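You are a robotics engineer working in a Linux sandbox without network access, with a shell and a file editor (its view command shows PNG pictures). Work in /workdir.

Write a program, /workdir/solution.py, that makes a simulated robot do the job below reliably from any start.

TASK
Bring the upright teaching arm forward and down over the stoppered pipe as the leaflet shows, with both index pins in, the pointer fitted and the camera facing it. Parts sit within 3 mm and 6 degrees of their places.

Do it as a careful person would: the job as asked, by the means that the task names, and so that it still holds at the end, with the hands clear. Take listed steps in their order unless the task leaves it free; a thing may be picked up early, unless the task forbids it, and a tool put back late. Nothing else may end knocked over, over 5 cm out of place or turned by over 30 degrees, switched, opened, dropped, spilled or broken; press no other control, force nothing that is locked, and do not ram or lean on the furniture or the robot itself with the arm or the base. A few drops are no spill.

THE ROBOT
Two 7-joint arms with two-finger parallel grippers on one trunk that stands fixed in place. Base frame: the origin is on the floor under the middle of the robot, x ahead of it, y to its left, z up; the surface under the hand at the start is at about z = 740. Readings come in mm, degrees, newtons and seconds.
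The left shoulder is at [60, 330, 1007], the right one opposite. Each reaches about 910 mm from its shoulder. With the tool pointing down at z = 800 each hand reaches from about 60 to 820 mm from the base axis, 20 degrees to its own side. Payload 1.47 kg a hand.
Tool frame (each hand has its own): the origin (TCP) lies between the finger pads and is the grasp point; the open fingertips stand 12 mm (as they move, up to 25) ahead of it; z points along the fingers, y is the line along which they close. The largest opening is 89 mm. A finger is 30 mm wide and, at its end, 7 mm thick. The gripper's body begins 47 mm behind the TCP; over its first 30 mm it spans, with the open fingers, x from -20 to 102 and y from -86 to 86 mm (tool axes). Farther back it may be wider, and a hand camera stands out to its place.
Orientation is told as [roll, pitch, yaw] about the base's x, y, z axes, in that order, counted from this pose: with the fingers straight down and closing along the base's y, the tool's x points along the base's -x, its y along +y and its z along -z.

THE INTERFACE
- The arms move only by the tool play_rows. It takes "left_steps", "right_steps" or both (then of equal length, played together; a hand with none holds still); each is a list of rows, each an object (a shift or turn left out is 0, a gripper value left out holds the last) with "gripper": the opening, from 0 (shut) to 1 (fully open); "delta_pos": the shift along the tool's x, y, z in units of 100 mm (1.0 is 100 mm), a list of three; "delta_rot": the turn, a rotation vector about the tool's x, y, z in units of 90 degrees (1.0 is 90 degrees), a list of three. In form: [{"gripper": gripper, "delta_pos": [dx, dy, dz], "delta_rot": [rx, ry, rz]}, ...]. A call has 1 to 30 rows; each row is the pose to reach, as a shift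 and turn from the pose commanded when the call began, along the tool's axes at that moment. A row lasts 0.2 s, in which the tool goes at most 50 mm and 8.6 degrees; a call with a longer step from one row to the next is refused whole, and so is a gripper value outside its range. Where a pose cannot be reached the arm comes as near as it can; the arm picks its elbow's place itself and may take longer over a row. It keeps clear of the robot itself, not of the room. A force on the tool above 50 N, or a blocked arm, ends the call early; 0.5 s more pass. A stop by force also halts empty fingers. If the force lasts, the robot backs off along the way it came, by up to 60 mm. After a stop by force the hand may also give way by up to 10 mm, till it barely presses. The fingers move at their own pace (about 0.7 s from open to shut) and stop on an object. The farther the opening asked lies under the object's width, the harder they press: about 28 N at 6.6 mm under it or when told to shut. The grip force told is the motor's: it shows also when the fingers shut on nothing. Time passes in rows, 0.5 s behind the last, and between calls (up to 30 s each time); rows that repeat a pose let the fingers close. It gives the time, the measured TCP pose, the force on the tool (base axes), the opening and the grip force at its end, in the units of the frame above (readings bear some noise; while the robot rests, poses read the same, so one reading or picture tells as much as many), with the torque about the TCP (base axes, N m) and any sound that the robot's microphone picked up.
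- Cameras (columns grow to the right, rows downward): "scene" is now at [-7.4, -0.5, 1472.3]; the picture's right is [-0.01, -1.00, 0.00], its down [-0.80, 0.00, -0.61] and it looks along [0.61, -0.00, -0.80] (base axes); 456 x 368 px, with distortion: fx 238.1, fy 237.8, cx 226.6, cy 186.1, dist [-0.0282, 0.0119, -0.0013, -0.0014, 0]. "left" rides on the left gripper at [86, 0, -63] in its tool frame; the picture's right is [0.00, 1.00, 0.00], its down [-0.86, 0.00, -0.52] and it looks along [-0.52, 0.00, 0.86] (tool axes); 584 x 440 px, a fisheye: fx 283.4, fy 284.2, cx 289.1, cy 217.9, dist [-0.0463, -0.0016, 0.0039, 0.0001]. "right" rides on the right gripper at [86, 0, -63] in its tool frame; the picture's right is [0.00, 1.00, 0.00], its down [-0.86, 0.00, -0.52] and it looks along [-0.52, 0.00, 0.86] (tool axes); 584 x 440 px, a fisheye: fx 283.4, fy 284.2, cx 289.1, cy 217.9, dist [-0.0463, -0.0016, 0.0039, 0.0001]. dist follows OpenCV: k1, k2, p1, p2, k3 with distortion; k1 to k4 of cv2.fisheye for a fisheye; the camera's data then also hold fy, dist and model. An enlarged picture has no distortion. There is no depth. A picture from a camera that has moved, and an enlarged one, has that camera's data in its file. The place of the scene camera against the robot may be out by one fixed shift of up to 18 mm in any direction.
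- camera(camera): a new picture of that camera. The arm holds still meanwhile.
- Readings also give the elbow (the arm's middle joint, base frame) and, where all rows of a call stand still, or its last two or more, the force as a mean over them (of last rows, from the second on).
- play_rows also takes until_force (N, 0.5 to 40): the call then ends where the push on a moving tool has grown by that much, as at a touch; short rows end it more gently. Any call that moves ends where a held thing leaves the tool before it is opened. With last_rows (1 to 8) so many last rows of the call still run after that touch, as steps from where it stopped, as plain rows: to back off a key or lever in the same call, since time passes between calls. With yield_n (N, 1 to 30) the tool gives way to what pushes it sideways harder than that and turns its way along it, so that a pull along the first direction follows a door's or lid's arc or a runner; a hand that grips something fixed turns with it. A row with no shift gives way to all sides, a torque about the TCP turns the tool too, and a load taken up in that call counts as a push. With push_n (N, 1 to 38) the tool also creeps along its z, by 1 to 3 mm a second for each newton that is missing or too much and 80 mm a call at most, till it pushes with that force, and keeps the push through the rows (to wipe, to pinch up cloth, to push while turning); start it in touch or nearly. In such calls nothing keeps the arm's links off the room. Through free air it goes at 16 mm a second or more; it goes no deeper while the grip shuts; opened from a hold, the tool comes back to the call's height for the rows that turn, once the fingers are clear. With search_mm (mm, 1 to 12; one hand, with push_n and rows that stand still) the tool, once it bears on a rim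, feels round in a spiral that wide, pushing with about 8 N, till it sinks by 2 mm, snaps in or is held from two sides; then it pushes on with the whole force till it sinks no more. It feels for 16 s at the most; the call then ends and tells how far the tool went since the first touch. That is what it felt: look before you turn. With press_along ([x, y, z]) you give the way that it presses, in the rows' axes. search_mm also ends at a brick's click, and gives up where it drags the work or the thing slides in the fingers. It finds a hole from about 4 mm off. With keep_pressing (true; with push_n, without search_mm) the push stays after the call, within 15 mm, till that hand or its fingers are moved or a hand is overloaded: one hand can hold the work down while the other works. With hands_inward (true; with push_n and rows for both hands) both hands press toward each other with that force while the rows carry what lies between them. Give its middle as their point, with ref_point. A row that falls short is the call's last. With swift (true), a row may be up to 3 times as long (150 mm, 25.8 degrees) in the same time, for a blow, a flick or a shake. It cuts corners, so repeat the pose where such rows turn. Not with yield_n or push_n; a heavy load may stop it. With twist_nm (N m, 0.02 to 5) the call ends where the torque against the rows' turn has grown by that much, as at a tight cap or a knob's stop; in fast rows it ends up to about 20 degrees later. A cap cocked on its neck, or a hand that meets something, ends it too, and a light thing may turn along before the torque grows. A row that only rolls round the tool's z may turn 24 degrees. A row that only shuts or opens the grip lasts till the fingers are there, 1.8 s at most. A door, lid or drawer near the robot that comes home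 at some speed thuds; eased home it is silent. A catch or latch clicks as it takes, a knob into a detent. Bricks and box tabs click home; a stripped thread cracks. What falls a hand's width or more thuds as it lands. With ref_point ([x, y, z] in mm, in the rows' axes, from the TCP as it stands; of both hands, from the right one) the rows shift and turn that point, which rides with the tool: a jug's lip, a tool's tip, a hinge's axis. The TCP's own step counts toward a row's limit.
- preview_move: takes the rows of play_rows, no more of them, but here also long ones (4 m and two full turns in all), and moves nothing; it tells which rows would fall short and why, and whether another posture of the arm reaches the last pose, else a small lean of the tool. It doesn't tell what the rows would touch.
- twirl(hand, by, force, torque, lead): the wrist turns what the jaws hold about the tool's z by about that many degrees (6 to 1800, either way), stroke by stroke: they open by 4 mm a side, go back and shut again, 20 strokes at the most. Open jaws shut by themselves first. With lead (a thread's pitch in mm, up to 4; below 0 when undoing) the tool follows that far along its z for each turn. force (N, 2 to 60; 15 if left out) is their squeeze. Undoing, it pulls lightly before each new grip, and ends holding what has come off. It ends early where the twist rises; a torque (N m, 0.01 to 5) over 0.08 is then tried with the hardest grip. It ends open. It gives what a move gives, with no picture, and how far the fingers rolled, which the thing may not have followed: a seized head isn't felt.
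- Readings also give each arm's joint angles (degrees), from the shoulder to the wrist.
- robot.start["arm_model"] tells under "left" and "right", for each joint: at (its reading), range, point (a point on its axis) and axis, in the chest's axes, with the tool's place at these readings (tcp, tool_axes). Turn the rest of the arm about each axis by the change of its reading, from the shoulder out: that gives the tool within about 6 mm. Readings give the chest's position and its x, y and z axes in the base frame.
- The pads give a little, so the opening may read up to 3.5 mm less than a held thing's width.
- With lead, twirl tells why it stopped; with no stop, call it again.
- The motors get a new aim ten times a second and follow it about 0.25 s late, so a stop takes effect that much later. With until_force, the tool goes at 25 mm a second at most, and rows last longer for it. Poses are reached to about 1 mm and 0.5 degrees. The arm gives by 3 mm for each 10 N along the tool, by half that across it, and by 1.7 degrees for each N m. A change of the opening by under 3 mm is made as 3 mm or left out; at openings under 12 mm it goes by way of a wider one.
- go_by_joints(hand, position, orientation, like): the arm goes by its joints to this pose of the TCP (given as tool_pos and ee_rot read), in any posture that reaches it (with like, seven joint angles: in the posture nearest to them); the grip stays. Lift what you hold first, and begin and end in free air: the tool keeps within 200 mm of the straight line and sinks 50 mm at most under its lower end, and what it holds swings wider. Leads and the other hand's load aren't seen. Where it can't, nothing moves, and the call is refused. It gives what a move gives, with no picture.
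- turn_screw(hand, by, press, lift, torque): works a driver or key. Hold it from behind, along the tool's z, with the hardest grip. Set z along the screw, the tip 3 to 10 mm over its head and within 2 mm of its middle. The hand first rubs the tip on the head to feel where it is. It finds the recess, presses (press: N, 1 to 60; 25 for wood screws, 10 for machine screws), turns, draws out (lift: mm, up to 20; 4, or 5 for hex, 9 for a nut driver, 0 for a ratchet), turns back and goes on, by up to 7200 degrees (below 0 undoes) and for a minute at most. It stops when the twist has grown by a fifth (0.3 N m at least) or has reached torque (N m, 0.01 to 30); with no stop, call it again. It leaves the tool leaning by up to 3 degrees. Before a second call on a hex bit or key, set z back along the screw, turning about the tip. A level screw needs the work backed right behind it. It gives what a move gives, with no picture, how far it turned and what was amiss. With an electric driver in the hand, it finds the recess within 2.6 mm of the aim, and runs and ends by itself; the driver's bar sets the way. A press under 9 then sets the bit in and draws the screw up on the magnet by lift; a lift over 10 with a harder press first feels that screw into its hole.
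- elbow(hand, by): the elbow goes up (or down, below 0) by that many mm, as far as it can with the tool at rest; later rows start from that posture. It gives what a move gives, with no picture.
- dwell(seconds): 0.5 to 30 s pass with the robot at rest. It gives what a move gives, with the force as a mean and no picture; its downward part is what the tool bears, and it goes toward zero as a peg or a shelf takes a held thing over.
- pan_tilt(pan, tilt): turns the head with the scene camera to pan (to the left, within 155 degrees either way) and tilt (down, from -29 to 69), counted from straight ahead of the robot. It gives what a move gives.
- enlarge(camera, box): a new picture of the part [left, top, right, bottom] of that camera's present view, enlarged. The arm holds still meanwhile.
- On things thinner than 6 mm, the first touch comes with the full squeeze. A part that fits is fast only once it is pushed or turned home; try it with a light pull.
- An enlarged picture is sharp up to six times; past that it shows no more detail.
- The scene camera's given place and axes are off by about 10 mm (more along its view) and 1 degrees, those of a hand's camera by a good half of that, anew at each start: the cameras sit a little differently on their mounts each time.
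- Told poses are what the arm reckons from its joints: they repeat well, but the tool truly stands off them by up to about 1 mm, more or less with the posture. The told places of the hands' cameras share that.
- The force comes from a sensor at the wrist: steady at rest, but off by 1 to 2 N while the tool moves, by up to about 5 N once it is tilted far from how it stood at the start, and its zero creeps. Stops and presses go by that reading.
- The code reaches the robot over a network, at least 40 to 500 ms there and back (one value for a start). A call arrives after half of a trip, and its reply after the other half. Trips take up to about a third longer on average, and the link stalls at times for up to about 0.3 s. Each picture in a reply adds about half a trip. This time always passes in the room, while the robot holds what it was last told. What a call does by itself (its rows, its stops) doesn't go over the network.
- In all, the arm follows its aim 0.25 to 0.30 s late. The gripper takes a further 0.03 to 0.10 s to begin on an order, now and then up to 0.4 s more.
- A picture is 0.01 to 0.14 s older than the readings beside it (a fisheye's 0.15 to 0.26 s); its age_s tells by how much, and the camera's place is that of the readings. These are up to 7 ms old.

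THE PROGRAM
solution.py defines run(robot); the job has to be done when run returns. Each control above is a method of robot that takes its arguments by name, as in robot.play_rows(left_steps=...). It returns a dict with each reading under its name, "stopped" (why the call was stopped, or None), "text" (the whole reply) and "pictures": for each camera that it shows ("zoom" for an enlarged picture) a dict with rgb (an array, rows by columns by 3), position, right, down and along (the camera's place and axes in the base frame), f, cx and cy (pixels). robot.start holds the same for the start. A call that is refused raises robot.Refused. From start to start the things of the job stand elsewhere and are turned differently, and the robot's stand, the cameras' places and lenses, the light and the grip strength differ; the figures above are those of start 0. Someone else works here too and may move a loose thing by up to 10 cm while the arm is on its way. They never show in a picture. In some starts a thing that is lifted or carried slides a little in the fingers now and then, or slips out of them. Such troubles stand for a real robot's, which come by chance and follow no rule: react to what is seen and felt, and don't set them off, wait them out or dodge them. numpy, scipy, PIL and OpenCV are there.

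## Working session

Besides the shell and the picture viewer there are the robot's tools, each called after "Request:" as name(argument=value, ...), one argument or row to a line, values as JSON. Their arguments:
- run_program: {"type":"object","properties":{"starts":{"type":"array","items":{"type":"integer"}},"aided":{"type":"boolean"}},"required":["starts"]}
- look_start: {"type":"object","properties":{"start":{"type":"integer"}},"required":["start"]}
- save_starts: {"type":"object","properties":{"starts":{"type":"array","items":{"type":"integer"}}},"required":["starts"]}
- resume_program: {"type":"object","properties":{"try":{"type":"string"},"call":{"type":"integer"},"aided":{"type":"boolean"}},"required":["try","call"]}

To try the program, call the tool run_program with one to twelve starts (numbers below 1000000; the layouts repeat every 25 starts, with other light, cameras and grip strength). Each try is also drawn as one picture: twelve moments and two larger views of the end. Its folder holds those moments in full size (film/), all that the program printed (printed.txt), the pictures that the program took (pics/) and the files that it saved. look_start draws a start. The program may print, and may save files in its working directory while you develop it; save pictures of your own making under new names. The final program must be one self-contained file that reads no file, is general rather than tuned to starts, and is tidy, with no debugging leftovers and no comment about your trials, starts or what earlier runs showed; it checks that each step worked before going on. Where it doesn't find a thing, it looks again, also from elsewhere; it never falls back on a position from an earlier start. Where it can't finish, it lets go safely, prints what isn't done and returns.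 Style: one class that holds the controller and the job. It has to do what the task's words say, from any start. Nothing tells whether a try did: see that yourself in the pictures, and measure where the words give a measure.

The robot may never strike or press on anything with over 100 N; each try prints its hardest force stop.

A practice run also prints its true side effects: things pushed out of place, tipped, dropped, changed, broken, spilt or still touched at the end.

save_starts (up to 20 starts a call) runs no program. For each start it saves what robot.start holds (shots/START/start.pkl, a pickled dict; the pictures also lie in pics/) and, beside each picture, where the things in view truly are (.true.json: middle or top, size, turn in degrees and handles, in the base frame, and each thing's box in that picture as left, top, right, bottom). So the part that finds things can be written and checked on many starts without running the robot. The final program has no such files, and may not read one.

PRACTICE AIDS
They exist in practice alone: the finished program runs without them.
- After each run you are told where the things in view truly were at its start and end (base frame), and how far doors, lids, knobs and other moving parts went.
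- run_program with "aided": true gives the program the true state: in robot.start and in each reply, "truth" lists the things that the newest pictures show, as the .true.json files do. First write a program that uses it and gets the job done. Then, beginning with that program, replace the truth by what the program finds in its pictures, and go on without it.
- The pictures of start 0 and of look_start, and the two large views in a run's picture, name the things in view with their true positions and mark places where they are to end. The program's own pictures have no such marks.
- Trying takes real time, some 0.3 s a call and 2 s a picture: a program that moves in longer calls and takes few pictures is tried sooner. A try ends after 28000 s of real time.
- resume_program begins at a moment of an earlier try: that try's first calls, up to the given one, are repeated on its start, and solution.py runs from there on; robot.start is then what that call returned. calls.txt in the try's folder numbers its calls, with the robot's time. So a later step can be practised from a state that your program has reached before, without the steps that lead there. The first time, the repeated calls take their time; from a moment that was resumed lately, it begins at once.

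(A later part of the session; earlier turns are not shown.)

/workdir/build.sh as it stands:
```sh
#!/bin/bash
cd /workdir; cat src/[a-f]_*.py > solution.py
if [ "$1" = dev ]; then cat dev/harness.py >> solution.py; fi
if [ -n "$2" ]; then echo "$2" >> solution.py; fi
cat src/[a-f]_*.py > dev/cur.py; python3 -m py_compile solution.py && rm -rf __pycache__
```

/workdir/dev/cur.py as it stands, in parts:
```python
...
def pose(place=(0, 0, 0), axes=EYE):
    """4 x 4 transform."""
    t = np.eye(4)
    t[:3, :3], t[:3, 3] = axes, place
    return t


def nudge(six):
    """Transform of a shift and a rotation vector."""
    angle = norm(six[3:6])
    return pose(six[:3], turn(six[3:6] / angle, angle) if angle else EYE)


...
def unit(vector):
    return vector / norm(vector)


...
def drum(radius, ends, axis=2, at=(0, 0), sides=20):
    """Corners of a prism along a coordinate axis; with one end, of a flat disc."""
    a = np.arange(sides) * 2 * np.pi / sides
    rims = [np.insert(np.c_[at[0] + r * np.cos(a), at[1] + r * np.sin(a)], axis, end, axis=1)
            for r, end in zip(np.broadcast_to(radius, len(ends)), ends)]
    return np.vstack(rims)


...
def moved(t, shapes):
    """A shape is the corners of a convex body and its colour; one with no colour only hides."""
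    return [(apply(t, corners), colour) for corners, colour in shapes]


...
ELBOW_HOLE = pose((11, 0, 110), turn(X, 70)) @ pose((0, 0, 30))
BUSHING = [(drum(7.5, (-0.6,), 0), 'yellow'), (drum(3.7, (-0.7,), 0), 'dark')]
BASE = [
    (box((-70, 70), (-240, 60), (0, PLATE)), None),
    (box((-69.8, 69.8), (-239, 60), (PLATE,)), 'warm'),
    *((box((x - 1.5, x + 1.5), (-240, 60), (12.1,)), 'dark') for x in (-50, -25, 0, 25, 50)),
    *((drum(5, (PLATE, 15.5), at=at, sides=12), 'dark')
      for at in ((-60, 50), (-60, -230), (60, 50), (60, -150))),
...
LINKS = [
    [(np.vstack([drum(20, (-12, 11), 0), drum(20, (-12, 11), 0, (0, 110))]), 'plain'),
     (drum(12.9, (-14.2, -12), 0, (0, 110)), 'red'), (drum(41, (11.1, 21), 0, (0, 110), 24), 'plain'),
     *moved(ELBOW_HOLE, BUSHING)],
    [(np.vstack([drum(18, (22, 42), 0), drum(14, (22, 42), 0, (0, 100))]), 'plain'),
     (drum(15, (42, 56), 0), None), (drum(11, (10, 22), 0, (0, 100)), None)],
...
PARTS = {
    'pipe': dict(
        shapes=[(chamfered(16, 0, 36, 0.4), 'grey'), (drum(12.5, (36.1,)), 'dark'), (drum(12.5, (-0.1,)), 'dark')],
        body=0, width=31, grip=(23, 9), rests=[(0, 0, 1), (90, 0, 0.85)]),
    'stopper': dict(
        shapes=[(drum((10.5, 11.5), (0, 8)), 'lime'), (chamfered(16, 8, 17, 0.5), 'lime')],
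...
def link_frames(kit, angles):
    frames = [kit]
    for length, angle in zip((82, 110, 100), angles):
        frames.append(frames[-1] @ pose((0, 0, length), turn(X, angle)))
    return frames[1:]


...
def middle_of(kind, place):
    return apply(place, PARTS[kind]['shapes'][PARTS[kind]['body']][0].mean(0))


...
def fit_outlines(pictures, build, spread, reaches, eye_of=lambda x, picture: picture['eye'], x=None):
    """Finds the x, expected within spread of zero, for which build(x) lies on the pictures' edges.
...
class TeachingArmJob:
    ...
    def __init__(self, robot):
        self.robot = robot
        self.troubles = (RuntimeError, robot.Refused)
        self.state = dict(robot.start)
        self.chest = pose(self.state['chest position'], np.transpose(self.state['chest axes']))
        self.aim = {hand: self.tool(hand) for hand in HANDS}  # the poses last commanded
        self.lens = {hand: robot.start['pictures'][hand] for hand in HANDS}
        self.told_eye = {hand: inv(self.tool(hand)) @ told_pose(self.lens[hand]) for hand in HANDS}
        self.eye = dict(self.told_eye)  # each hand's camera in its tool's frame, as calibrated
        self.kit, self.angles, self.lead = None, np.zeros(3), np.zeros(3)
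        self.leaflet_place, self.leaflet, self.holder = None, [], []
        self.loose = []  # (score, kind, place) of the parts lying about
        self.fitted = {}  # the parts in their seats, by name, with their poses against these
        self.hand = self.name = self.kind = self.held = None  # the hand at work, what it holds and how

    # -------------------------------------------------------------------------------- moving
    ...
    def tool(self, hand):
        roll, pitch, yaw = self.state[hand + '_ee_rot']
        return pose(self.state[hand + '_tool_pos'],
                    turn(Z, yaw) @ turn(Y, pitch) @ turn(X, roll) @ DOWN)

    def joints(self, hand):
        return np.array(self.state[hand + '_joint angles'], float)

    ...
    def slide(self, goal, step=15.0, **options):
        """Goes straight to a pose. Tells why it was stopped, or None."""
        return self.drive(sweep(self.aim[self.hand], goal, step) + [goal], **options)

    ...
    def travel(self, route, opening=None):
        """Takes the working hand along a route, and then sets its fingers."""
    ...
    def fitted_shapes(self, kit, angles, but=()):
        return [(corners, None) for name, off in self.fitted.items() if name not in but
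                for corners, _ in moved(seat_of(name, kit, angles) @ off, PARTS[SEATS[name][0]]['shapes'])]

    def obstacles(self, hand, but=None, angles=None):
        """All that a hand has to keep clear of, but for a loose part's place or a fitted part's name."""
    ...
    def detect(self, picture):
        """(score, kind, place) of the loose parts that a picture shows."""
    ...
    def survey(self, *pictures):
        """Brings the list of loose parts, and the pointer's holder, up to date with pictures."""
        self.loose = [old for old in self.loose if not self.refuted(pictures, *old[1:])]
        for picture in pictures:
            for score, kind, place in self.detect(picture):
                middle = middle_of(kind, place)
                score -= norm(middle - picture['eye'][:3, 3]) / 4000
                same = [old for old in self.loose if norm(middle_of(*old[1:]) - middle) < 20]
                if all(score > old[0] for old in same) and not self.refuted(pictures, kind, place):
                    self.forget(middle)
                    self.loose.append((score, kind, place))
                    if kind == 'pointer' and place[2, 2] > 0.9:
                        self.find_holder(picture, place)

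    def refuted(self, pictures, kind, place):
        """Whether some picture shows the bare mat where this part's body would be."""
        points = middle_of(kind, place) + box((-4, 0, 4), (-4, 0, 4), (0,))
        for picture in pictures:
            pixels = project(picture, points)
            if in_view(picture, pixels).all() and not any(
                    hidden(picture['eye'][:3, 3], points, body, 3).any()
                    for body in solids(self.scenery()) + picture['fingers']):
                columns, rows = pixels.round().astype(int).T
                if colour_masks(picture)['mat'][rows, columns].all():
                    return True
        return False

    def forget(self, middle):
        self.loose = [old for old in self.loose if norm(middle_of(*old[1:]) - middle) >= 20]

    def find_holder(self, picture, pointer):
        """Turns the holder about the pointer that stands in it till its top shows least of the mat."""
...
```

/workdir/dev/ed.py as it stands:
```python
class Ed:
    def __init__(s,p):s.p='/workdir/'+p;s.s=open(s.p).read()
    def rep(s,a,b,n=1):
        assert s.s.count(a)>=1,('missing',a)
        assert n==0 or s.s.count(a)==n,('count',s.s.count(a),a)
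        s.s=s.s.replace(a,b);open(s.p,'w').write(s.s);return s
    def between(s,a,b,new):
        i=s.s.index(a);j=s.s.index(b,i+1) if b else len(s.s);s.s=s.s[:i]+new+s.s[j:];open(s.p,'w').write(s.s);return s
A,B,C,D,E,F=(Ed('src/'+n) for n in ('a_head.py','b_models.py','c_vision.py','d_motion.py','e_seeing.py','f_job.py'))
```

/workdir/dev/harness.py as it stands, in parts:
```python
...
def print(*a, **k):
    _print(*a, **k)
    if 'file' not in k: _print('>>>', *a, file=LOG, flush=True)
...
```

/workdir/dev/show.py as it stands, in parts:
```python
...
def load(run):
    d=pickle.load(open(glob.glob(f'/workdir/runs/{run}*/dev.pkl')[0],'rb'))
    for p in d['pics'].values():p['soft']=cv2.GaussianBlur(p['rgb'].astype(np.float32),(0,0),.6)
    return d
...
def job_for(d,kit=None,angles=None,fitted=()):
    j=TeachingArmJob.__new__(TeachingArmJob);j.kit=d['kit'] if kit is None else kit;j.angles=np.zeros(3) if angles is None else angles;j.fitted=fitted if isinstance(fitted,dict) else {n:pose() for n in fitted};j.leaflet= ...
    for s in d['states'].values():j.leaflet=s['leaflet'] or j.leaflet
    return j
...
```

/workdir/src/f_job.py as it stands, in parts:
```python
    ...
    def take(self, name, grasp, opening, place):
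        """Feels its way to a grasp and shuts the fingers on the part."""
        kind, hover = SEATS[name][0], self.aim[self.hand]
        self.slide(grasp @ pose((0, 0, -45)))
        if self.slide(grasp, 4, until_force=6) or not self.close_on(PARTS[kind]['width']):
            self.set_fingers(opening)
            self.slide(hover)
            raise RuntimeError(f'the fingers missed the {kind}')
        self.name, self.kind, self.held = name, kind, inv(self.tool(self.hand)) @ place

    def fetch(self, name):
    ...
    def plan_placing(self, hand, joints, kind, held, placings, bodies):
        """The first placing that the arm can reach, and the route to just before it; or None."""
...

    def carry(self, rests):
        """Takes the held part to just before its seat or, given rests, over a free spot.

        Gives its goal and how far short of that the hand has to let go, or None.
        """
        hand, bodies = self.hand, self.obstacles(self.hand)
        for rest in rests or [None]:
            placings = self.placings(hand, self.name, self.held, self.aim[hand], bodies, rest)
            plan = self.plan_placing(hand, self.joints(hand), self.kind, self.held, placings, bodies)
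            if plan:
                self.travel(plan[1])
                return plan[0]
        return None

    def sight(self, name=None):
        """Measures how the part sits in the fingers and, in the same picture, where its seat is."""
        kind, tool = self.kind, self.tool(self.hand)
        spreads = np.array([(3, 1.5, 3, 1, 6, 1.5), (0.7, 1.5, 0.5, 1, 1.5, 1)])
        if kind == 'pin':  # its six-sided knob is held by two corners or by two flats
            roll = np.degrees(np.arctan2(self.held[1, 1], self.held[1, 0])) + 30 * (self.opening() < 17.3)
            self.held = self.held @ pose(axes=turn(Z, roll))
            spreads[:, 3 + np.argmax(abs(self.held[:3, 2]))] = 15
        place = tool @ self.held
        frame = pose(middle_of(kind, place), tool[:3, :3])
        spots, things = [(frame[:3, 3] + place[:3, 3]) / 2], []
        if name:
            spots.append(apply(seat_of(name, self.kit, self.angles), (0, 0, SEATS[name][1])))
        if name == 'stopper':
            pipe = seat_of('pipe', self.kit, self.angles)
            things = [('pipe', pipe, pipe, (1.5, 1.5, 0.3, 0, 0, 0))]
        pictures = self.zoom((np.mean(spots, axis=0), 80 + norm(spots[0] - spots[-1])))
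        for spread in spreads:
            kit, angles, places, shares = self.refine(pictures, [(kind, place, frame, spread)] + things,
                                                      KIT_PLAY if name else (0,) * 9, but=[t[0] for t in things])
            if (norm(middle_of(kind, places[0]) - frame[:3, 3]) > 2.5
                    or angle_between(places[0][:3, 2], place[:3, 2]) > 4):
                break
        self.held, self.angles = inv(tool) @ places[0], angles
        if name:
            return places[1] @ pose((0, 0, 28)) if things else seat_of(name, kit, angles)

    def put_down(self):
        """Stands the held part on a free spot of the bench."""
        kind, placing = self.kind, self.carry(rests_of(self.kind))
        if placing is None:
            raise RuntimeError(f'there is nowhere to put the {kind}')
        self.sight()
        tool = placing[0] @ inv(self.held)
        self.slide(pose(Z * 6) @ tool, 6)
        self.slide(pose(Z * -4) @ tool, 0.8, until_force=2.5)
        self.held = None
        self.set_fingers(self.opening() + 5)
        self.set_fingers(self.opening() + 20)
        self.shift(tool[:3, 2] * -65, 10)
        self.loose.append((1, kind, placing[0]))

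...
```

View /workdir/runs/023_start9/film.png

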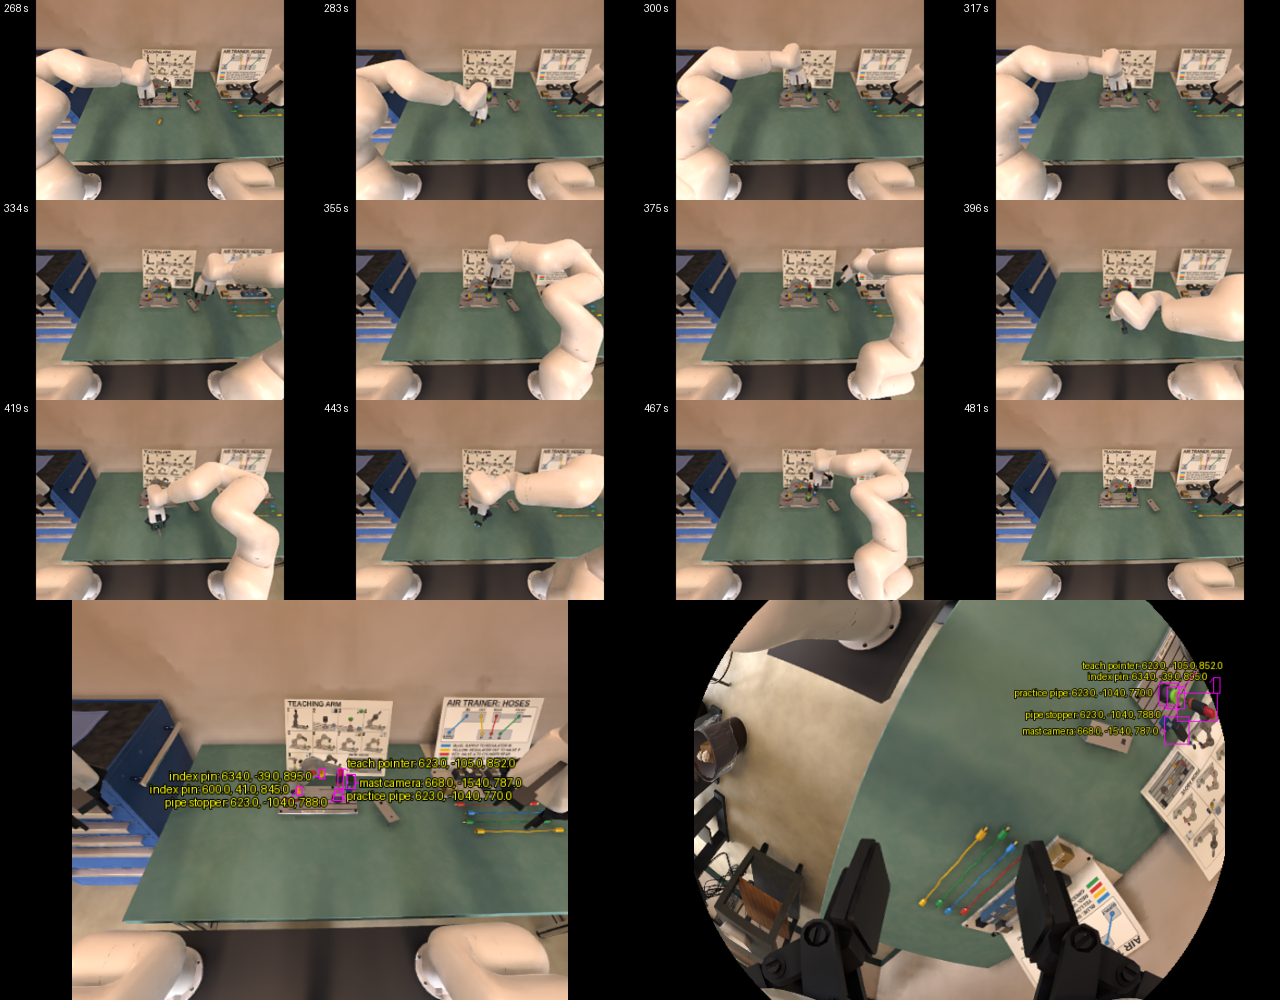

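```bash
cd /workdir && cat src/a_head.py src/c_vision.py
```

```text
"""Sets up the teaching arm as its leaflet shows.

Order of work: pipe, stopper, upper arm, forearm, wrist, two index pins, pointer, mast camera.
Things are found by fitting their outlines to the hand cameras' pictures, and every route is
played through on a model of the arm before it is driven. Lengths are mm, angles degrees.
"""
from functools import lru_cache
from itertools import product

import cv2
import numpy as np
from numpy.linalg import inv, norm
from scipy.optimize import least_squares
from scipy.spatial import ConvexHull
from scipy.spatial.transform import Rotation

# ---------------------------------------------------------------------------------- geometry

X, Y, Z = EYE = np.eye(3)


def turn(axis, angle):
    """Rotation matrix about a unit axis."""
    x, y, z = axis
    k = np.array([[0, -z, y], [z, 0, -x], [-y, x, 0]])
    a = np.radians(angle)
    return EYE + np.sin(a) * k + (1 - np.cos(a)) * k @ k


def pose(place=(0, 0, 0), axes=EYE):
    """4 x 4 transform."""
    t = np.eye(4)
    t[:3, :3], t[:3, 3] = axes, place
    return t


def nudge(six):
    """Transform of a shift and a rotation vector."""
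    angle = norm(six[3:6])
    return pose(six[:3], turn(six[3:6] / angle, angle) if angle else EYE)


def apply(t, points):
    return np.asarray(points, float) @ t[:3, :3].T + t[:3, 3]


def unit(vector):
    return vector / norm(vector)


def angle_between(a, b):
    return np.degrees(np.arccos(np.clip(a @ b, -1, 1)))


def apart(a, b):
    """Distance and angle between two poses."""
    cosine = (np.trace(a[:3, :3].T @ b[:3, :3]) - 1) / 2
    return norm(a[:3, 3] - b[:3, 3]), np.degrees(np.arccos(np.clip(cosine, -1, 1)))


def sweep(a, b, step=40.0):
    """Evenly spaced poses from a (left out) to b."""
    shift = b[:3, 3] - a[:3, 3]
    spin = Rotation.from_matrix(a[:3, :3].T @ b[:3, :3]).as_rotvec(degrees=True)
    count = int(max(norm(shift) / step, norm(spin) / 8)) + 1
    return [pose(share * shift) @ a @ nudge(np.r_[0, 0, 0, share * spin])
            for share in np.arange(1, count + 1) / count]


def box(xs, ys, zs):
    return np.array(list(product(xs, ys, zs)), float)


def drum(radius, ends, axis=2, at=(0, 0), sides=20):
    """Corners of a prism along a coordinate axis; with one end, of a flat disc."""
    a = np.arange(sides) * 2 * np.pi / sides
    rims = [np.insert(np.c_[at[0] + r * np.cos(a), at[1] + r * np.sin(a)], axis, end, axis=1)
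            for r, end in zip(np.broadcast_to(radius, len(ends)), ends)]
    return np.vstack(rims)


def chamfered(radius, low, high, cut, sides=20):
    """Corners of a prism along z with its rims cut."""
    return drum((radius - cut, radius, radius, radius - cut), (low, low + cut, high - cut, high), sides=sides)


def moved(t, shapes):
    """A shape is the corners of a convex body and its colour; one with no colour only hides."""
    return [(apply(t, corners), colour) for corners, colour in shapes]


def solid(corners):
    """Face planes and bounds of a convex body; None for a flat one."""
    if len(corners) < 6 or np.linalg.svd(corners - corners.mean(0), compute_uv=False)[2] < 1e-6:
        return None
    return np.unique(ConvexHull(corners).equations.round(5), axis=0), corners.min(0), corners.max(0)


def solids(shapes):
    return [body for body in (solid(corners) for corners, _ in shapes) if body]


def skin(corners, gap):
    """Points spread over the faces of an eight-cornered body."""
    cell = corners.reshape(2, 2, 2, 3)
    counts = [int(norm(np.diff(cell, axis=k), axis=-1).max() / gap) + 2 for k in range(3)]
    grid = box(*(np.linspace(0, 1, n) for n in counts))
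    grid = grid[((grid == 0) | (grid == 1)).any(1)]
    u, v, w = (np.c_[1 - share, share] for share in grid.T)
    return np.einsum('ni,nj,nk,ijkc->nc', u, v, w, cell)


def clearance(points, bodies, most=40.0):
    """Least distance from the points to the bodies, counted up to a limit."""
    points = points.reshape(-1, 3)
    first, last = points.min(0), points.max(0)
    for faces, low, high in bodies:
        if (first < high + most).all() and (last > low - most).all():
            near = points[((points > low - most) & (points < high + most)).all(1)]
            if len(near):
                most = max(0, min(most, (near @ faces[:, :3].T + faces[:, 3]).max(1).min()))
    return most


def hidden(origin, points, body, margin=0.5, short=4.0):
    """Which of the points lie behind a body, seen from the origin."""
    faces, low, high = body
    lengths = norm(points - origin, axis=1)
    rays = (points - origin) / lengths[:, None]
    middle = (low + high) / 2 - origin
    near = middle @ middle - (rays @ middle) ** 2 < (norm(high - low) / 2 + margin) ** 2
    slope = rays[near] @ faces[:, :3].T
    cut = (margin - faces[:, :3] @ origin - faces[:, 3]) / np.where(abs(slope) < 1e-9, 1e-9, slope)
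    enter = np.where(slope <= -1e-9, cut, 0).max(1, initial=0)
    leave = np.where(slope > -1e-9, cut, np.inf).min(1, initial=np.inf)
    near[near] = enter < np.minimum(leave, lengths[near] - short)
    return near


# ---------------------------------------------------------------------------------- pictures

# How the logarithms of red, green and blue step up at the edge of a shape of each colour.
TINTS = {'dark': (0, -1, 0), 'yellow': (1, 0, -1), 'red': (1, -1, 0), 'warm': (1, -1, 0),
         'lime': (0, 1, -1), 'blue': (-1, 0, 1), 'cyan': (-1, 1, 0)}


def told_pose(shot):
    return pose(shot['position'], np.transpose([shot['right'], shot['down'], shot['along']]))


def project(picture, points, eye=None):
    """Pixels of points in the base frame."""
    eye = picture['eye'] if eye is None else eye
    x, y, z = ((np.atleast_2d(points) - eye[:3, 3]) @ eye[:3, :3]).T
    if picture.get('model') == 'fisheye':
        off = np.hypot(x, y) + 1e-9
        angle = np.minimum(np.arctan2(off, z), 1.5)
        scale = angle * np.polyval([*picture['dist'][::-1], 1], angle ** 2) / off
    else:
        scale = 1 / np.maximum(z, 1e-3)
    return np.c_[picture['f'] * x * scale + picture['cx'],
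                 picture.get('fy', picture['f']) * y * scale + picture['cy']]


def on_level(picture, pixels, height):
    """Where the rays of these pixels meet a level; far away if they don't."""
    flat = (np.atleast_2d(pixels) - (picture['cx'], picture['cy'])) / (
        picture['f'], picture.get('fy', picture['f']))
    rays = np.c_[flat, np.ones(len(flat))]
    if picture.get('model') == 'fisheye':
        angle = off = norm(flat, axis=1) + 1e-9
        for _ in range(6):
            angle = off / np.polyval([*picture['dist'][::-1], 1], angle ** 2)
        rays = np.c_[flat * (np.sin(angle) / off)[:, None], np.cos(angle)]
    rays = rays @ picture['eye'][:3, :3].T
    origin = picture['eye'][:3, 3]
    return origin + rays * (abs(origin[2] - height) / np.maximum(-rays[:, 2:], 1e-3))


def in_view(picture, pixels):
    rows, columns = picture['rgb'].shape[:2]
    inside = within(pixels, ((4, 4), (columns - 5, rows - 5)))
    if picture.get('model') == 'fisheye':
        inside &= norm(pixels - (picture['cx'], picture['cy']), axis=1) < 0.92 * picture['f']
    return inside


def colour_masks(picture):
    """Which pixels have the colours of the parts and of the bench's mat."""
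    if 'masks' not in picture:
        soft = cv2.GaussianBlur(picture['soft'], (0, 0), 0.5 if 'model' in picture else 1.5)
        red, green, blue = np.log(soft + 10).transpose(2, 0, 1)
        warm, sunny = red - green, green - blue
        masks = dict(yellow=(sunny > 0.75) & (warm > 0.05), lime=(sunny > 0.6) & (warm < -0.08),
                     red=(warm > 0.6) & (sunny < 0.6), blue=(sunny < -0.17) & (warm < -0.12),
                     cyan=(warm < -0.3) & (abs(sunny + 0.03) < 0.14))
        plain = ~np.any(list(masks.values()), axis=0)
        masks['mat'] = plain & (sunny - warm > 0.17) & (warm < 0)
        level = np.median(green[masks['mat']]) if masks['mat'].mean() > 0.02 else 4.6
        masks['dark'] = plain & (level - green > 0.15) & (
            sunny - warm < 0.1 + 0.15 * (level - green))
        picture['masks'] = masks
    return picture['masks']


def blobs(mask):
    """Centre, area and pixels of each larger patch of a mask."""
    count, labels, stats, centres = cv2.connectedComponentsWithStats(mask.astype(np.uint8))
    return [(centres[k], stats[k, 4], labels == k) for k in range(1, count) if stats[k, 4] >= 15]


def likeness(picture, shapes, place, patch, valid):
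    """How well a part at this place covers a patch of colour: 1 at best."""
    pixels = [project(picture, corners) for corners, _ in moved(place, shapes)]
    rows, columns = patch.shape
    left, top = np.clip(np.vstack(pixels).min(0) - 6, 0, (columns - 1, rows - 1)).astype(int)
    right, bottom = np.clip(np.vstack(pixels).max(0) + 7, 1, (columns, rows)).astype(int)
    window = np.s_[top:bottom, left:right]
    label = np.zeros(patch[window].shape, np.uint8)
    facing = (picture['eye'][:3, 3] - place[:3, 3]) @ place[:3, 1] > 20
    for corners, (_, colour) in zip(pixels, shapes):
        if colour != 'cyan' or facing:
            hull = cv2.convexHull(np.clip((corners - (left, top)) * 8, -2e4, 2e4).astype(np.int32))
            cv2.fillConvexPoly(label, hull, {'plain': 1, 'cyan': 3}.get(colour, 2), shift=3)
    masks, seen = colour_masks(picture), valid[window]
    body, steel, lenses = label >= 2, (label == 1) & seen, (label == 3) & seen
    shared = np.count_nonzero(body & patch[window])
    score = shared / (np.count_nonzero(body & seen) + 0.5 * np.count_nonzero(body & ~seen)
                      + np.count_nonzero(patch) - shared)
    slack = 0.02 * np.count_nonzero(body) + 1
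    bare = np.count_nonzero(steel & masks['mat'][window])
    score *= 1 - 0.4 * (bare + 0.3 * slack) / (np.count_nonzero(steel) + slack)
    cyan = masks['cyan'][window] & patch[window]
    return score * (1 - 0.3 * np.count_nonzero(cyan ^ lenses) / (np.count_nonzero(cyan | lenses) + slack))


def outline(picture, eye, shapes, bodies):
    """Marks along the visible outlines of shapes, each as a blend of two of their corners."""
    origin, marks, offset = eye[:3, 3], [], 0
    for index, (corners, colour) in enumerate(shapes):
        rays = corners - origin
        ahead = unit(rays.mean(0))
        if colour and (rays @ ahead).min() > 5:
            right = unit(np.cross(eye[:3, 1], ahead))
            flat = np.c_[rays @ right, rays @ np.cross(ahead, right)] / (rays @ ahead)[:, None]
            first = cv2.convexHull((flat * 1000).astype(np.float32), returnPoints=False).ravel()
            second = np.roll(first, -1)
            run = np.r_[0, np.cumsum(norm(flat[second] - flat[first], axis=1))] * picture['f']
            along = np.arange(3.5, run[-1], max(7, run[-1] / 200))
            side = np.searchsorted(run, along) - 1
            marks.append(np.c_[first[side] + offset, second[side] + offset, np.full(len(side), index),
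                               (along - run[side]) / (run[side + 1] - run[side])])
        offset += len(corners)
    marks = np.vstack(marks + [np.zeros((0, 4))])
    (first, second, shape), blend = marks[:, :3].astype(int).T, marks[:, 3:]
    corners = np.vstack([corners for corners, _ in shapes])
    edge = corners[second] - corners[first]
    points = corners[first] + blend * edge
    pixels = project(picture, points, eye)
    tangent = project(picture, points + 1e-3 * edge, eye) - pixels
    keep = in_view(picture, pixels)
    for index, body in enumerate(bodies + picture['fingers']):
        test = keep & (shape != index)
        if body and test.any():
            keep[test] = ~hidden(origin, points[test], body)
    found = dict(first=first, second=second, blend=blend, shape=shape, pixel=pixels,
                 normal=tangent[:, ::-1] * (1, -1) / (norm(tangent, axis=1)[:, None] + 1e-12),
                 size=norm(points - origin, axis=1) / picture['f'])
    return {key: values[keep] for key, values in found.items()}


def find_edges(picture, marks, shapes, reach):
    """For each mark, the pixel of the best edge within reach across it, and whether there is one."""
    limit = np.maximum(reach / marks['size'], 1.5)[:, None]
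    half = int(limit.max() * 2 + 8)
    steps = np.arange(-half, half + 1) / 2
    normal, profile = marks['normal'], 0
    for aside in (-1.5, 0, 1.5):
        start = marks['pixel'] + aside * normal[:, ::-1] * (1, -1)
        at = (start[:, None] + steps[:, None] * normal[:, None]).astype(np.float32)
        profile = profile + cv2.remap(picture['soft'], at, None, cv2.INTER_LINEAR,
                                      borderMode=cv2.BORDER_REPLICATE) / 3
    rise, steps = np.log((profile[:, :-6] + 12) / (profile[:, 6:] + 12)), steps[3:-3]
    tints = np.array([TINTS.get(shapes[index][1], (0, 0, 0)) for index in marks['shape']])
    contrast = np.where(tints.any(1)[:, None], np.einsum('nsc,nc->ns', rise, tints), abs(rise).max(2))
    peaks = (contrast >= np.roll(contrast, 1, 1)) & (contrast >= np.roll(contrast, -1, 1))
    merit = np.where(peaks & (abs(steps) <= limit), contrast * np.exp(-0.7 * (steps / limit) ** 2), -1)
    best = np.arange(len(merit)), merit.argmax(1)
    change = (profile[:, :-6] - profile[:, 6:])[best]
    slope = np.maximum(np.einsum('nsc,nc->ns', profile[:, 2:-4] - profile[:, 4:-2], change), 0)
    shift = steps[best[1]]
    for _ in range(3):
        weight = (slope ** 2 + 1e-6) * np.exp(-(steps - shift[:, None]) ** 2 / 8)
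        shift = weight @ steps / weight.sum(1)
    return marks['pixel'] + shift[:, None] * normal, (merit[best] > 0) & (contrast[best] > 0.13)


def fit_outlines(pictures, build, spread, reaches, eye_of=lambda x, picture: picture['eye'], x=None):
    """Finds the x, expected within spread of zero, for which build(x) lies on the pictures' edges.

    Gives x and, for each shape, how many of its marks lie on an edge and how many it has.
    """
    spread = np.array(spread, float)
    free = np.flatnonzero(spread)
    x = np.zeros(len(spread)) if x is None else x.copy()
    hits = shape = np.zeros(0, int)
    shapes = build(x)
    for reach in reaches:
        shapes = build(x)
        bodies = [solid(corners) for corners, _ in shapes]
        views = [(picture, outline(picture, eye_of(x, picture), shapes, bodies)) for picture in pictures]
        views = [(picture, marks) for picture, marks in views if len(marks['size'])]
        if not views:
            return x, np.zeros(len(shapes)), np.zeros(len(shapes))
        for picture, marks in views:
            marks['edge'], marks['found'] = find_edges(picture, marks, shapes, reach)

        def misses(x):
            corners, out = np.vstack([corners for corners, _ in build(x)]), []
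            for picture, m in views:
                points = corners[m['first']] * (1 - m['blend']) + corners[m['second']] * m['blend']
                off = project(picture, points, eye_of(x, picture)) - m['edge']
                out.append((off * m['normal']).sum(1) * m['size'])
            return np.concatenate(out)

        found, size, shape = (np.concatenate([marks[key] for _, marks in views])
                              for key in ('found', 'size', 'shape'))
        miss, step = misses(x), np.zeros(len(free))
        slopes = np.array([(misses(x + probe) - miss) / 0.01 for probe in np.eye(len(x))[free] * 0.01]).T
        for _ in range(12):
            outlying = (miss + slopes @ step) / np.maximum(max(reach / 4, 0.3), size / 2)
            weight = found / (1 + outlying ** 2) ** 2 / np.maximum(size, 0.15) ** 2 / 5
            step = -np.linalg.solve(slopes.T @ (weight[:, None] * slopes) + np.diag(spread[free] ** -2),
                                    slopes.T @ (weight * miss) + x[free] / spread[free] ** 2)
        x[free] += step
        hits = found & (abs(miss + slopes @ step) < np.maximum(0.5, 0.8 * size))
    return x, np.bincount(shape, hits, len(shapes)), np.bincount(shape, minlength=len(shapes))
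```

```bash
cd /workdir && export OMP_NUM_THREADS=1 && cat > dev/t_arm.py <<'X'
exec(open('/workdir/dev/show.py').read().split("if __name__")[0])
def links(v):
    r0,r1,x0,x1,rd,f0,f1,fx0,fx1=v+np.array([21,18,-12,11,41,18,14,22,42])
    return [[(np.vstack([drum(r0,(x0,x1),0),drum(r1,(x0,x1),0,(0,110))]),'plain'),(drum(12.9,(-14.2,-12),0,(0,110)),'red'),(drum(rd,(11.1,21),0,(0,110),24),'plain'),*moved(ELBOW_HOLE,BUSHING)],
      [(np.vstack([drum(f0,(fx0,fx1),0),drum(f1,(fx0,fx1),0,(0,100))]),'plain'),*LINKS[1][1:]],LINKS[2]]
for run in ('020','022','023'):
    d=load(run)
    Fs=[F for F in d['fits'] if any(F['kit_spread']) and F['out'][3][-3]>0.3][:14]
    pics=[];
    for F in Fs:
        def build(x,F=F):
            kit,ang,places,_=F['out'];kit=kit@nudge(np.r_[x[9:12],0,0,0]);ang=ang+x[12:15]
            fr=[kit]+link_frames(kit,ang)
            j=job_for(d,fitted=F['fitted'])
            return [s for t,sh in zip(fr,[BASE]+links(x[:9])) for s in moved(t,sh)]+[(c,None) for t,pl in zip(F['things'],places) for c,_ in moved(pl,PARTS[t[0]]['shapes'])]+j.fitted_shapes(kit,ang,F['but'])
        x,h,m=fit_outlines([d['pics'][n] for n in F['pics']],build,[2,2,1,.3,1,1,1,.5,.5,.5,.5,.5,.3,.3,.3],(3,2,1.2,.8))
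        k=len(BASE)
        print(run,F['who'],x[:9]+np.array([21,18,-12,11,41,18,14,22,42]),h[k:k+3],m[k:k+3])
X
python3 dev/t_arm.py
```

```text
Traceback (most recent call last):
  File "/workdir/dev/t_arm.py", line 8, in <module>
    Fs=[F for F in d['fits'] if any(F['kit_spread']) and F['out'][3][-3]>0.3][:14]
                                                         ~~~~~~~~~~~^^^^
IndexError: list index out of range
```

```bash
cd /workdir && export OMP_NUM_THREADS=1 && sed -i "s/for run in ('020','022','023')/for run in ('022','023')/" dev/t_arm.py && python3 dev/t_arm.py | cut -c1-150
```

```text
022 sight [ 20.75  17.91 -11.97  11.    40.88  18.1   14.11  21.97  42.  ] [6. 0. 8.] [21  0 10]
022 sight [ 20.73  17.92 -11.97  11.    40.88  18.1   14.11  21.97  42.  ] [6. 0. 8.] [21  0 11]
022 sight [ 20.86  18.07 -11.99  11.    40.98  18.03  13.98  22.    42.  ] [7. 0. 8.] [29  0  9]
022 sight [ 20.86  18.07 -11.99  11.    40.98  18.03  13.98  22.    42.  ] [7. 0. 8.] [29  0  9]
022 inspect [ 19.94  17.43 -11.87  11.    41.06  18.12  14.16  21.97  42.  ] [ 3. 11.  9.] [18 11 13]
022 inspect [ 17.76  20.66 -11.64  10.97  40.85  18.06  14.09  22.06  42.02] [56. 35. 71.] [73 35 81]
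022 sight [ 20.07  20.18 -11.56  11.    40.92  17.93  14.05  21.95  41.98] [34. 12. 71.] [36 12 72]
022 sight [ 19.83  20.31 -11.48  10.98  40.92  17.94  14.06  21.96  41.99] [33. 12. 70.] [35 12 72]
022 sight [ 19.93  20.32 -11.47  10.99  40.91  17.95  14.06  21.98  41.99] [34. 13. 71.] [35 13 72]
022 sight [ 19.85  20.31 -11.49  10.99  40.9   17.94  14.07  21.97  41.99] [34. 13. 71.] [35 13 72]
022 sight [ 16.99  20.6  -12.77  10.94  40.97  18.06  14.18  22.    42.  ] [49.  2. 50.] [62  3 64]
022 sight [ 17.6   20.69 -11.77  10.99  40.79  18.12  14.09  22.    42.  ] [49.  0. 58.] [54  0 70]
022 sight [ 17.6   20.69 -11.78  10.99  40.79  18.12  14.09  22.    42.  ] [49.  0. 58.] [54  0 70]
022 sight [ 17.51  20.56 -12.2   10.98  40.87  17.94  14.26  21.94  42.  ] [45.  2. 63.] [58  3 71]
023 sight [ 20.69  18.16 -11.96  11.    40.86  18.05  14.05  21.99  42.  ] [6. 0. 9.] [22  0 11]
023 sight [ 20.69  18.16 -11.96  11.    40.86  18.05  14.04  21.99  42.  ] [6. 0. 9.] [22  0 11]
023 sight [ 20.57  18.07 -11.96  11.    40.9   17.98  14.08  22.    42.  ] [7. 0. 7.] [28  0  8]
023 sight [ 20.57  18.07 -11.96  11.    40.9   17.98  14.08  22.    42.  ] [7. 0. 7.] [28  0  8]
023 inspect [ 19.95  17.43 -11.87  11.    40.98  18.09  14.12  21.97  42.  ] [ 3. 11.  6.] [18 11 12]
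023 inspect [ 21.    18.   -12.    11.    41.04  18.1   14.11  21.98  42.  ] [0. 9. 8.] [15  9 12]
023 inspect [ 21.    18.69 -12.    11.    40.91  18.    13.94  22.01  42.  ] [ 1. 16. 12.] [22 16 19]
023 measure [ 17.9   21.05 -11.43  11.    41.06  18.13  13.99  21.9   42.  ] [192.  65. 138.] [201  69 168]
023 sight [ 21.01  17.63 -12.03  11.    40.74  17.92  14.11  22.04  42.02] [10.  5. 19.] [22 10 23]
023 sight [ 21.02  17.63 -12.04  11.    40.74  17.92  14.11  22.04  42.02] [10.  5. 19.] [22 10 23]
023 sight [ 21.    17.7  -12.    11.    41.    17.96  14.    22.05  42.01] [ 8.  2. 20.] [16  2 23]
023 sight [ 21.    17.7  -12.    11.    41.    17.96  14.    22.06  42.01] [ 8.  2. 20.] [16  2 23]
023 inspect [ 21.    18.   -12.    11.    41.18  18.05  14.04  22.08  41.98] [ 0.  0. 14.] [ 0  0 16]
023 measure [ 17.91  21.03 -11.4   11.    41.03  18.14  13.97  21.96  42.  ] [178.  68. 136.] [198  70 170]
```

```bash
cd /workdir && export OMP_NUM_THREADS=1 && python3 dev/show.py 023 s1.1 c2 f22
```

```text
(no output)
```

View /workdir/m.png

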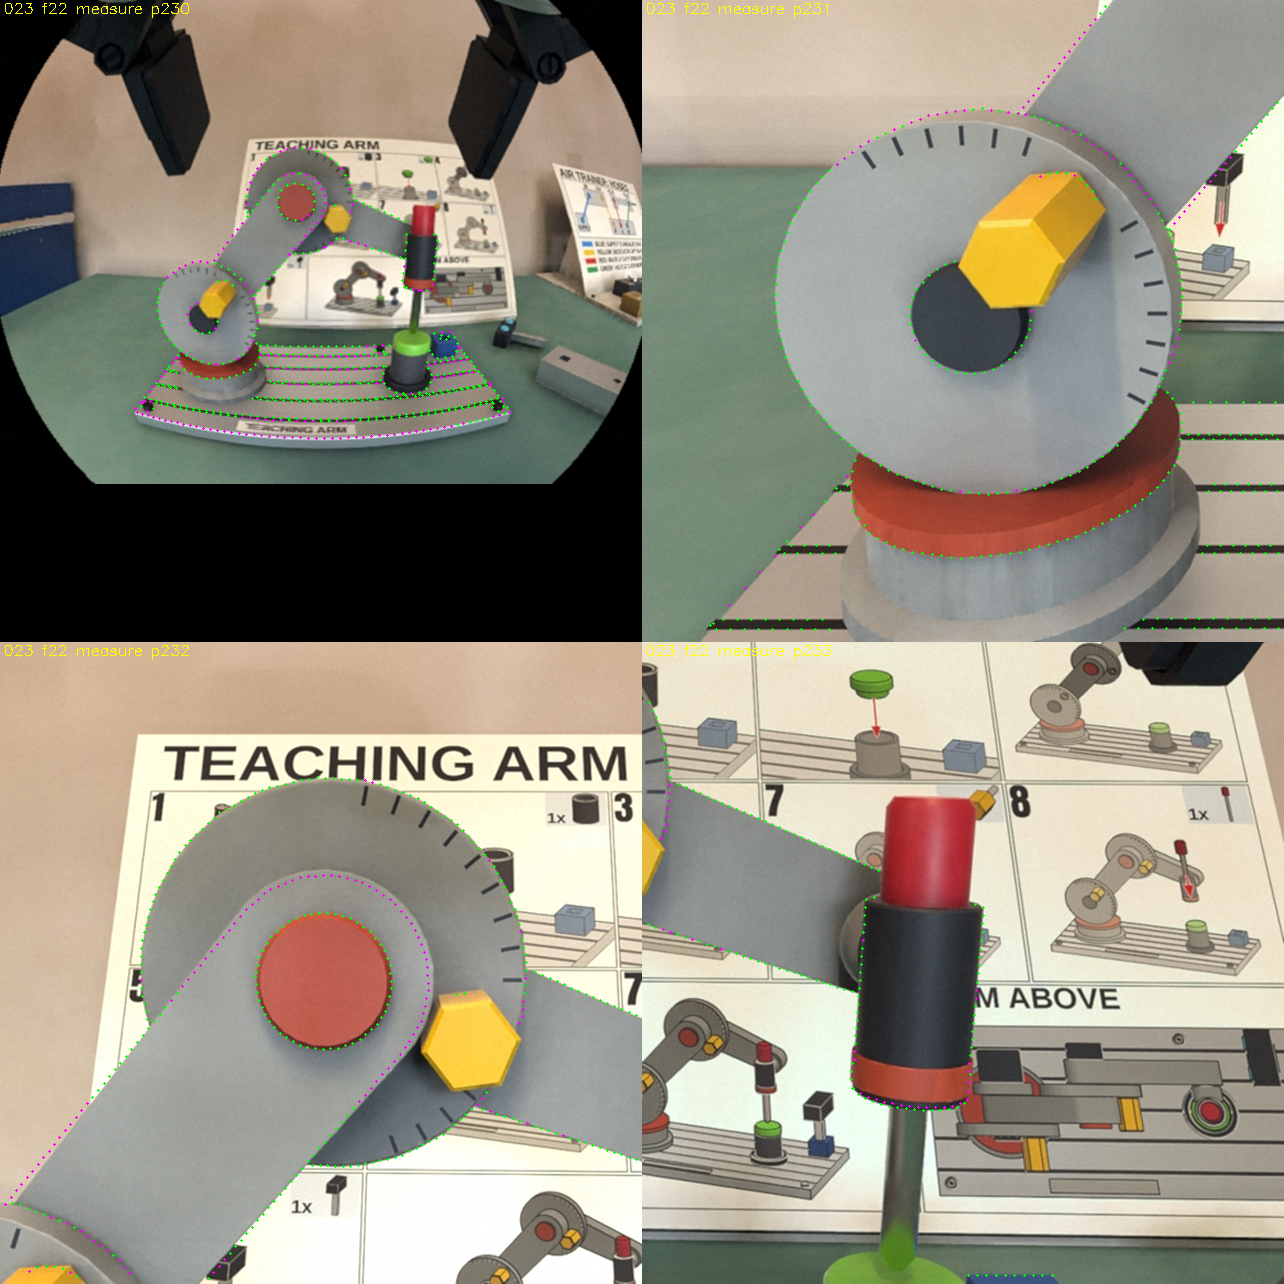

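```bash
cd /workdir && python3 - <<'X'
exec(open('dev/ed.py').read())
B.rep("np.vstack([drum(20, (-12, 11), 0), drum(20, (-12, 11), 0, (0, 110))])", "np.vstack([drum(17.9, (-11.4, 11), 0), drum(21, (-11.4, 11), 0, (0, 110))])")
B.rep("(drum(12.9, (-14.2, -12), 0, (0, 110)), 'red')", "(drum(12.9, (-14.2, -11.5), 0, (0, 110)), 'red')")
E.between("        for picture in pictures:\n            for score, kind, place in self.detect(picture):", "    def refuted(", '''        found = [(score - norm(place[:3, 3] - picture['eye'][:3, 3]) / 4000, kind, place, picture)
                 for picture in pictures for score, kind, place in self.detect(picture)]
        for score, kind, place, picture in sorted(found, key=lambda guess: -guess[0]):
            middle = middle_of(kind, place)
            sight = unit(middle - picture['eye'][:3, 3])
            offs = [(old, middle_of(*old[1:]) - middle) for old in self.loose]
            rivals = [old[0] for old, off in offs
                      if norm(off) < 20 or old[1] == kind and norm(np.cross(off, sight)) < 10]
            if score > max(rivals, default=0) and not self.refuted(pictures, kind, place):
                self.forget(middle)
                self.loose.append((score, kind, place))
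                if kind == 'pointer' and place[2, 2] > 0.9:
                    self.find_holder(picture, place)

''')
F.rep("        self.name, self.kind, self.held = name, kind, inv(self.tool(self.hand)) @ place\n",
      "        self.name, self.kind, self.source = name, kind, place\n        self.held = inv(self.tool(self.hand)) @ place\n")
D.rep("        self.hand = self.name = self.kind = self.held = None  # the hand at work, what it holds and how\n",
      "        self.hand = self.name = self.kind = None  # the hand at work and what it has taken\n        self.held = self.source = None  # that part's pose in the tool's frame, and where it was taken\n")
F.between("    def carry(self, rests):", "    def sight(self", '''    def carry(self, rests):
        """Takes the held part to just before its seat or, given rests, over a place to put it down.

        Gives its goal and how far short of that the hand has to let go, or None.
        """
        hand, bodies = self.hand, self.obstacles(self.hand)
        choices = [self.placings(hand, self.name, self.held, self.aim[hand], bodies, rest)
                   for rest in rests or [None]]
        for placings in choices + [[(self.source, Z, 25, 0)]] * bool(rests):
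            plan = self.plan_placing(hand, self.joints(hand), self.kind, self.held, placings, bodies)
            if plan:
                self.travel(plan[1])
                return plan[0]
        return None

''')
F.rep('''"""Stands the held part on a free spot of the bench."""''', '''"""Stands the held part on a free spot of the bench, or else back where it was taken."""''')
F.rep("        self.slide(pose(Z * 6) @ tool, 6)\n        self.slide(pose(Z * -4) @ tool, 0.8, until_force=2.5)\n",
      "        if not self.slide(pose(Z * 6) @ tool, 5, until_force=5):\n            self.slide(pose(Z * -4) @ tool, 0.8, until_force=2.5)\n")
X
./build.sh dev; export OMP_NUM_THREADS=1; sed -n 1,200p dev/sim.py | head -5; (time python3 dev/sim.py 0) 2>&1 | tail -20
```

```text
# kinematic dry run of the whole job with perception stubbed
import sys,pickle,glob,json,time,traceback
exec(open('/workdir/dev/cur.py').read())
np.set_printoptions(precision=0,suppress=True,linewidth=200)
import warnings; warnings.filterwarnings('ignore', message='Gimbal')
0/0 11s cpu2 n204 pipe:l0 stop:l-7t shou:l0 elbo:l0 short12.5 poin:r0 came:l40 down came:r0 | OK 
1/0 8s cpu1 n194 pipe:l0 stop:l0 shou:l0 elbo:l0 short12.5 poin:r0 came:r-20 down came:r0 | OK 
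2/0 8s cpu1 n191 pipe:l0 stop:l7 shou:l0 elbo:l0 short12.5 poin:r0 came:r-20 down came:r0 | OK 
3/0 7s cpu0 n176 pipe:l0 stop:l7 shou:l0 elbo:l0at short17 poin:r0 came:r0 | OK 
4/0 10s cpu2 n210 pipe:l0 stop:l0 shou:l0 elbo:l0 short12.5 poin:r0 came:r0 down came:r-20 down came:r0 | OK 
5/0 8s cpu1 n175 pipe:l0 stop:l-7 shou:l0 elbo:l0 short12.5 poin:r0 came:r7 | OK 
6/0 9s cpu1 n203 pipe:l0 stop:l0 shou:l0 elbo:l0 short12.5 poin:r0 came:r0 down came:r-20 down came:r0 | OK 
7/0 9s cpu1 n185 pipe:l0 stop:l7 shou:l0 elbo:l0 short12.5 poin:r0 came:r-20at down came:r0 | OK 
8/0 9s cpu1 n193 pipe:l0 stop:l0 shou:l0 elbo:l0 short12.5 poin:r0 came:r-20 down came:r0 | OK 
9/0 12s cpu2 n212 pipe:l0 stop:l-7 shou:l0 elbo:l0 short12.5 poin:r0 came:r0 down came:r40 down came:r0 | OK 
10/0 8s cpu1 n193 pipe:l0 stop:l0 shou:l0 elbo:l0 short12.5 poin:r0 came:r-20 down came:r0 | OK 
11/0 7s cpu0 n183 pipe:l0 stop:l0 shou:l0at elbo:l0 short12.5 poin:r0 came:r0 | OK 

real	0m54.985s
user	1m46.099s
sys	0m0.282s
```

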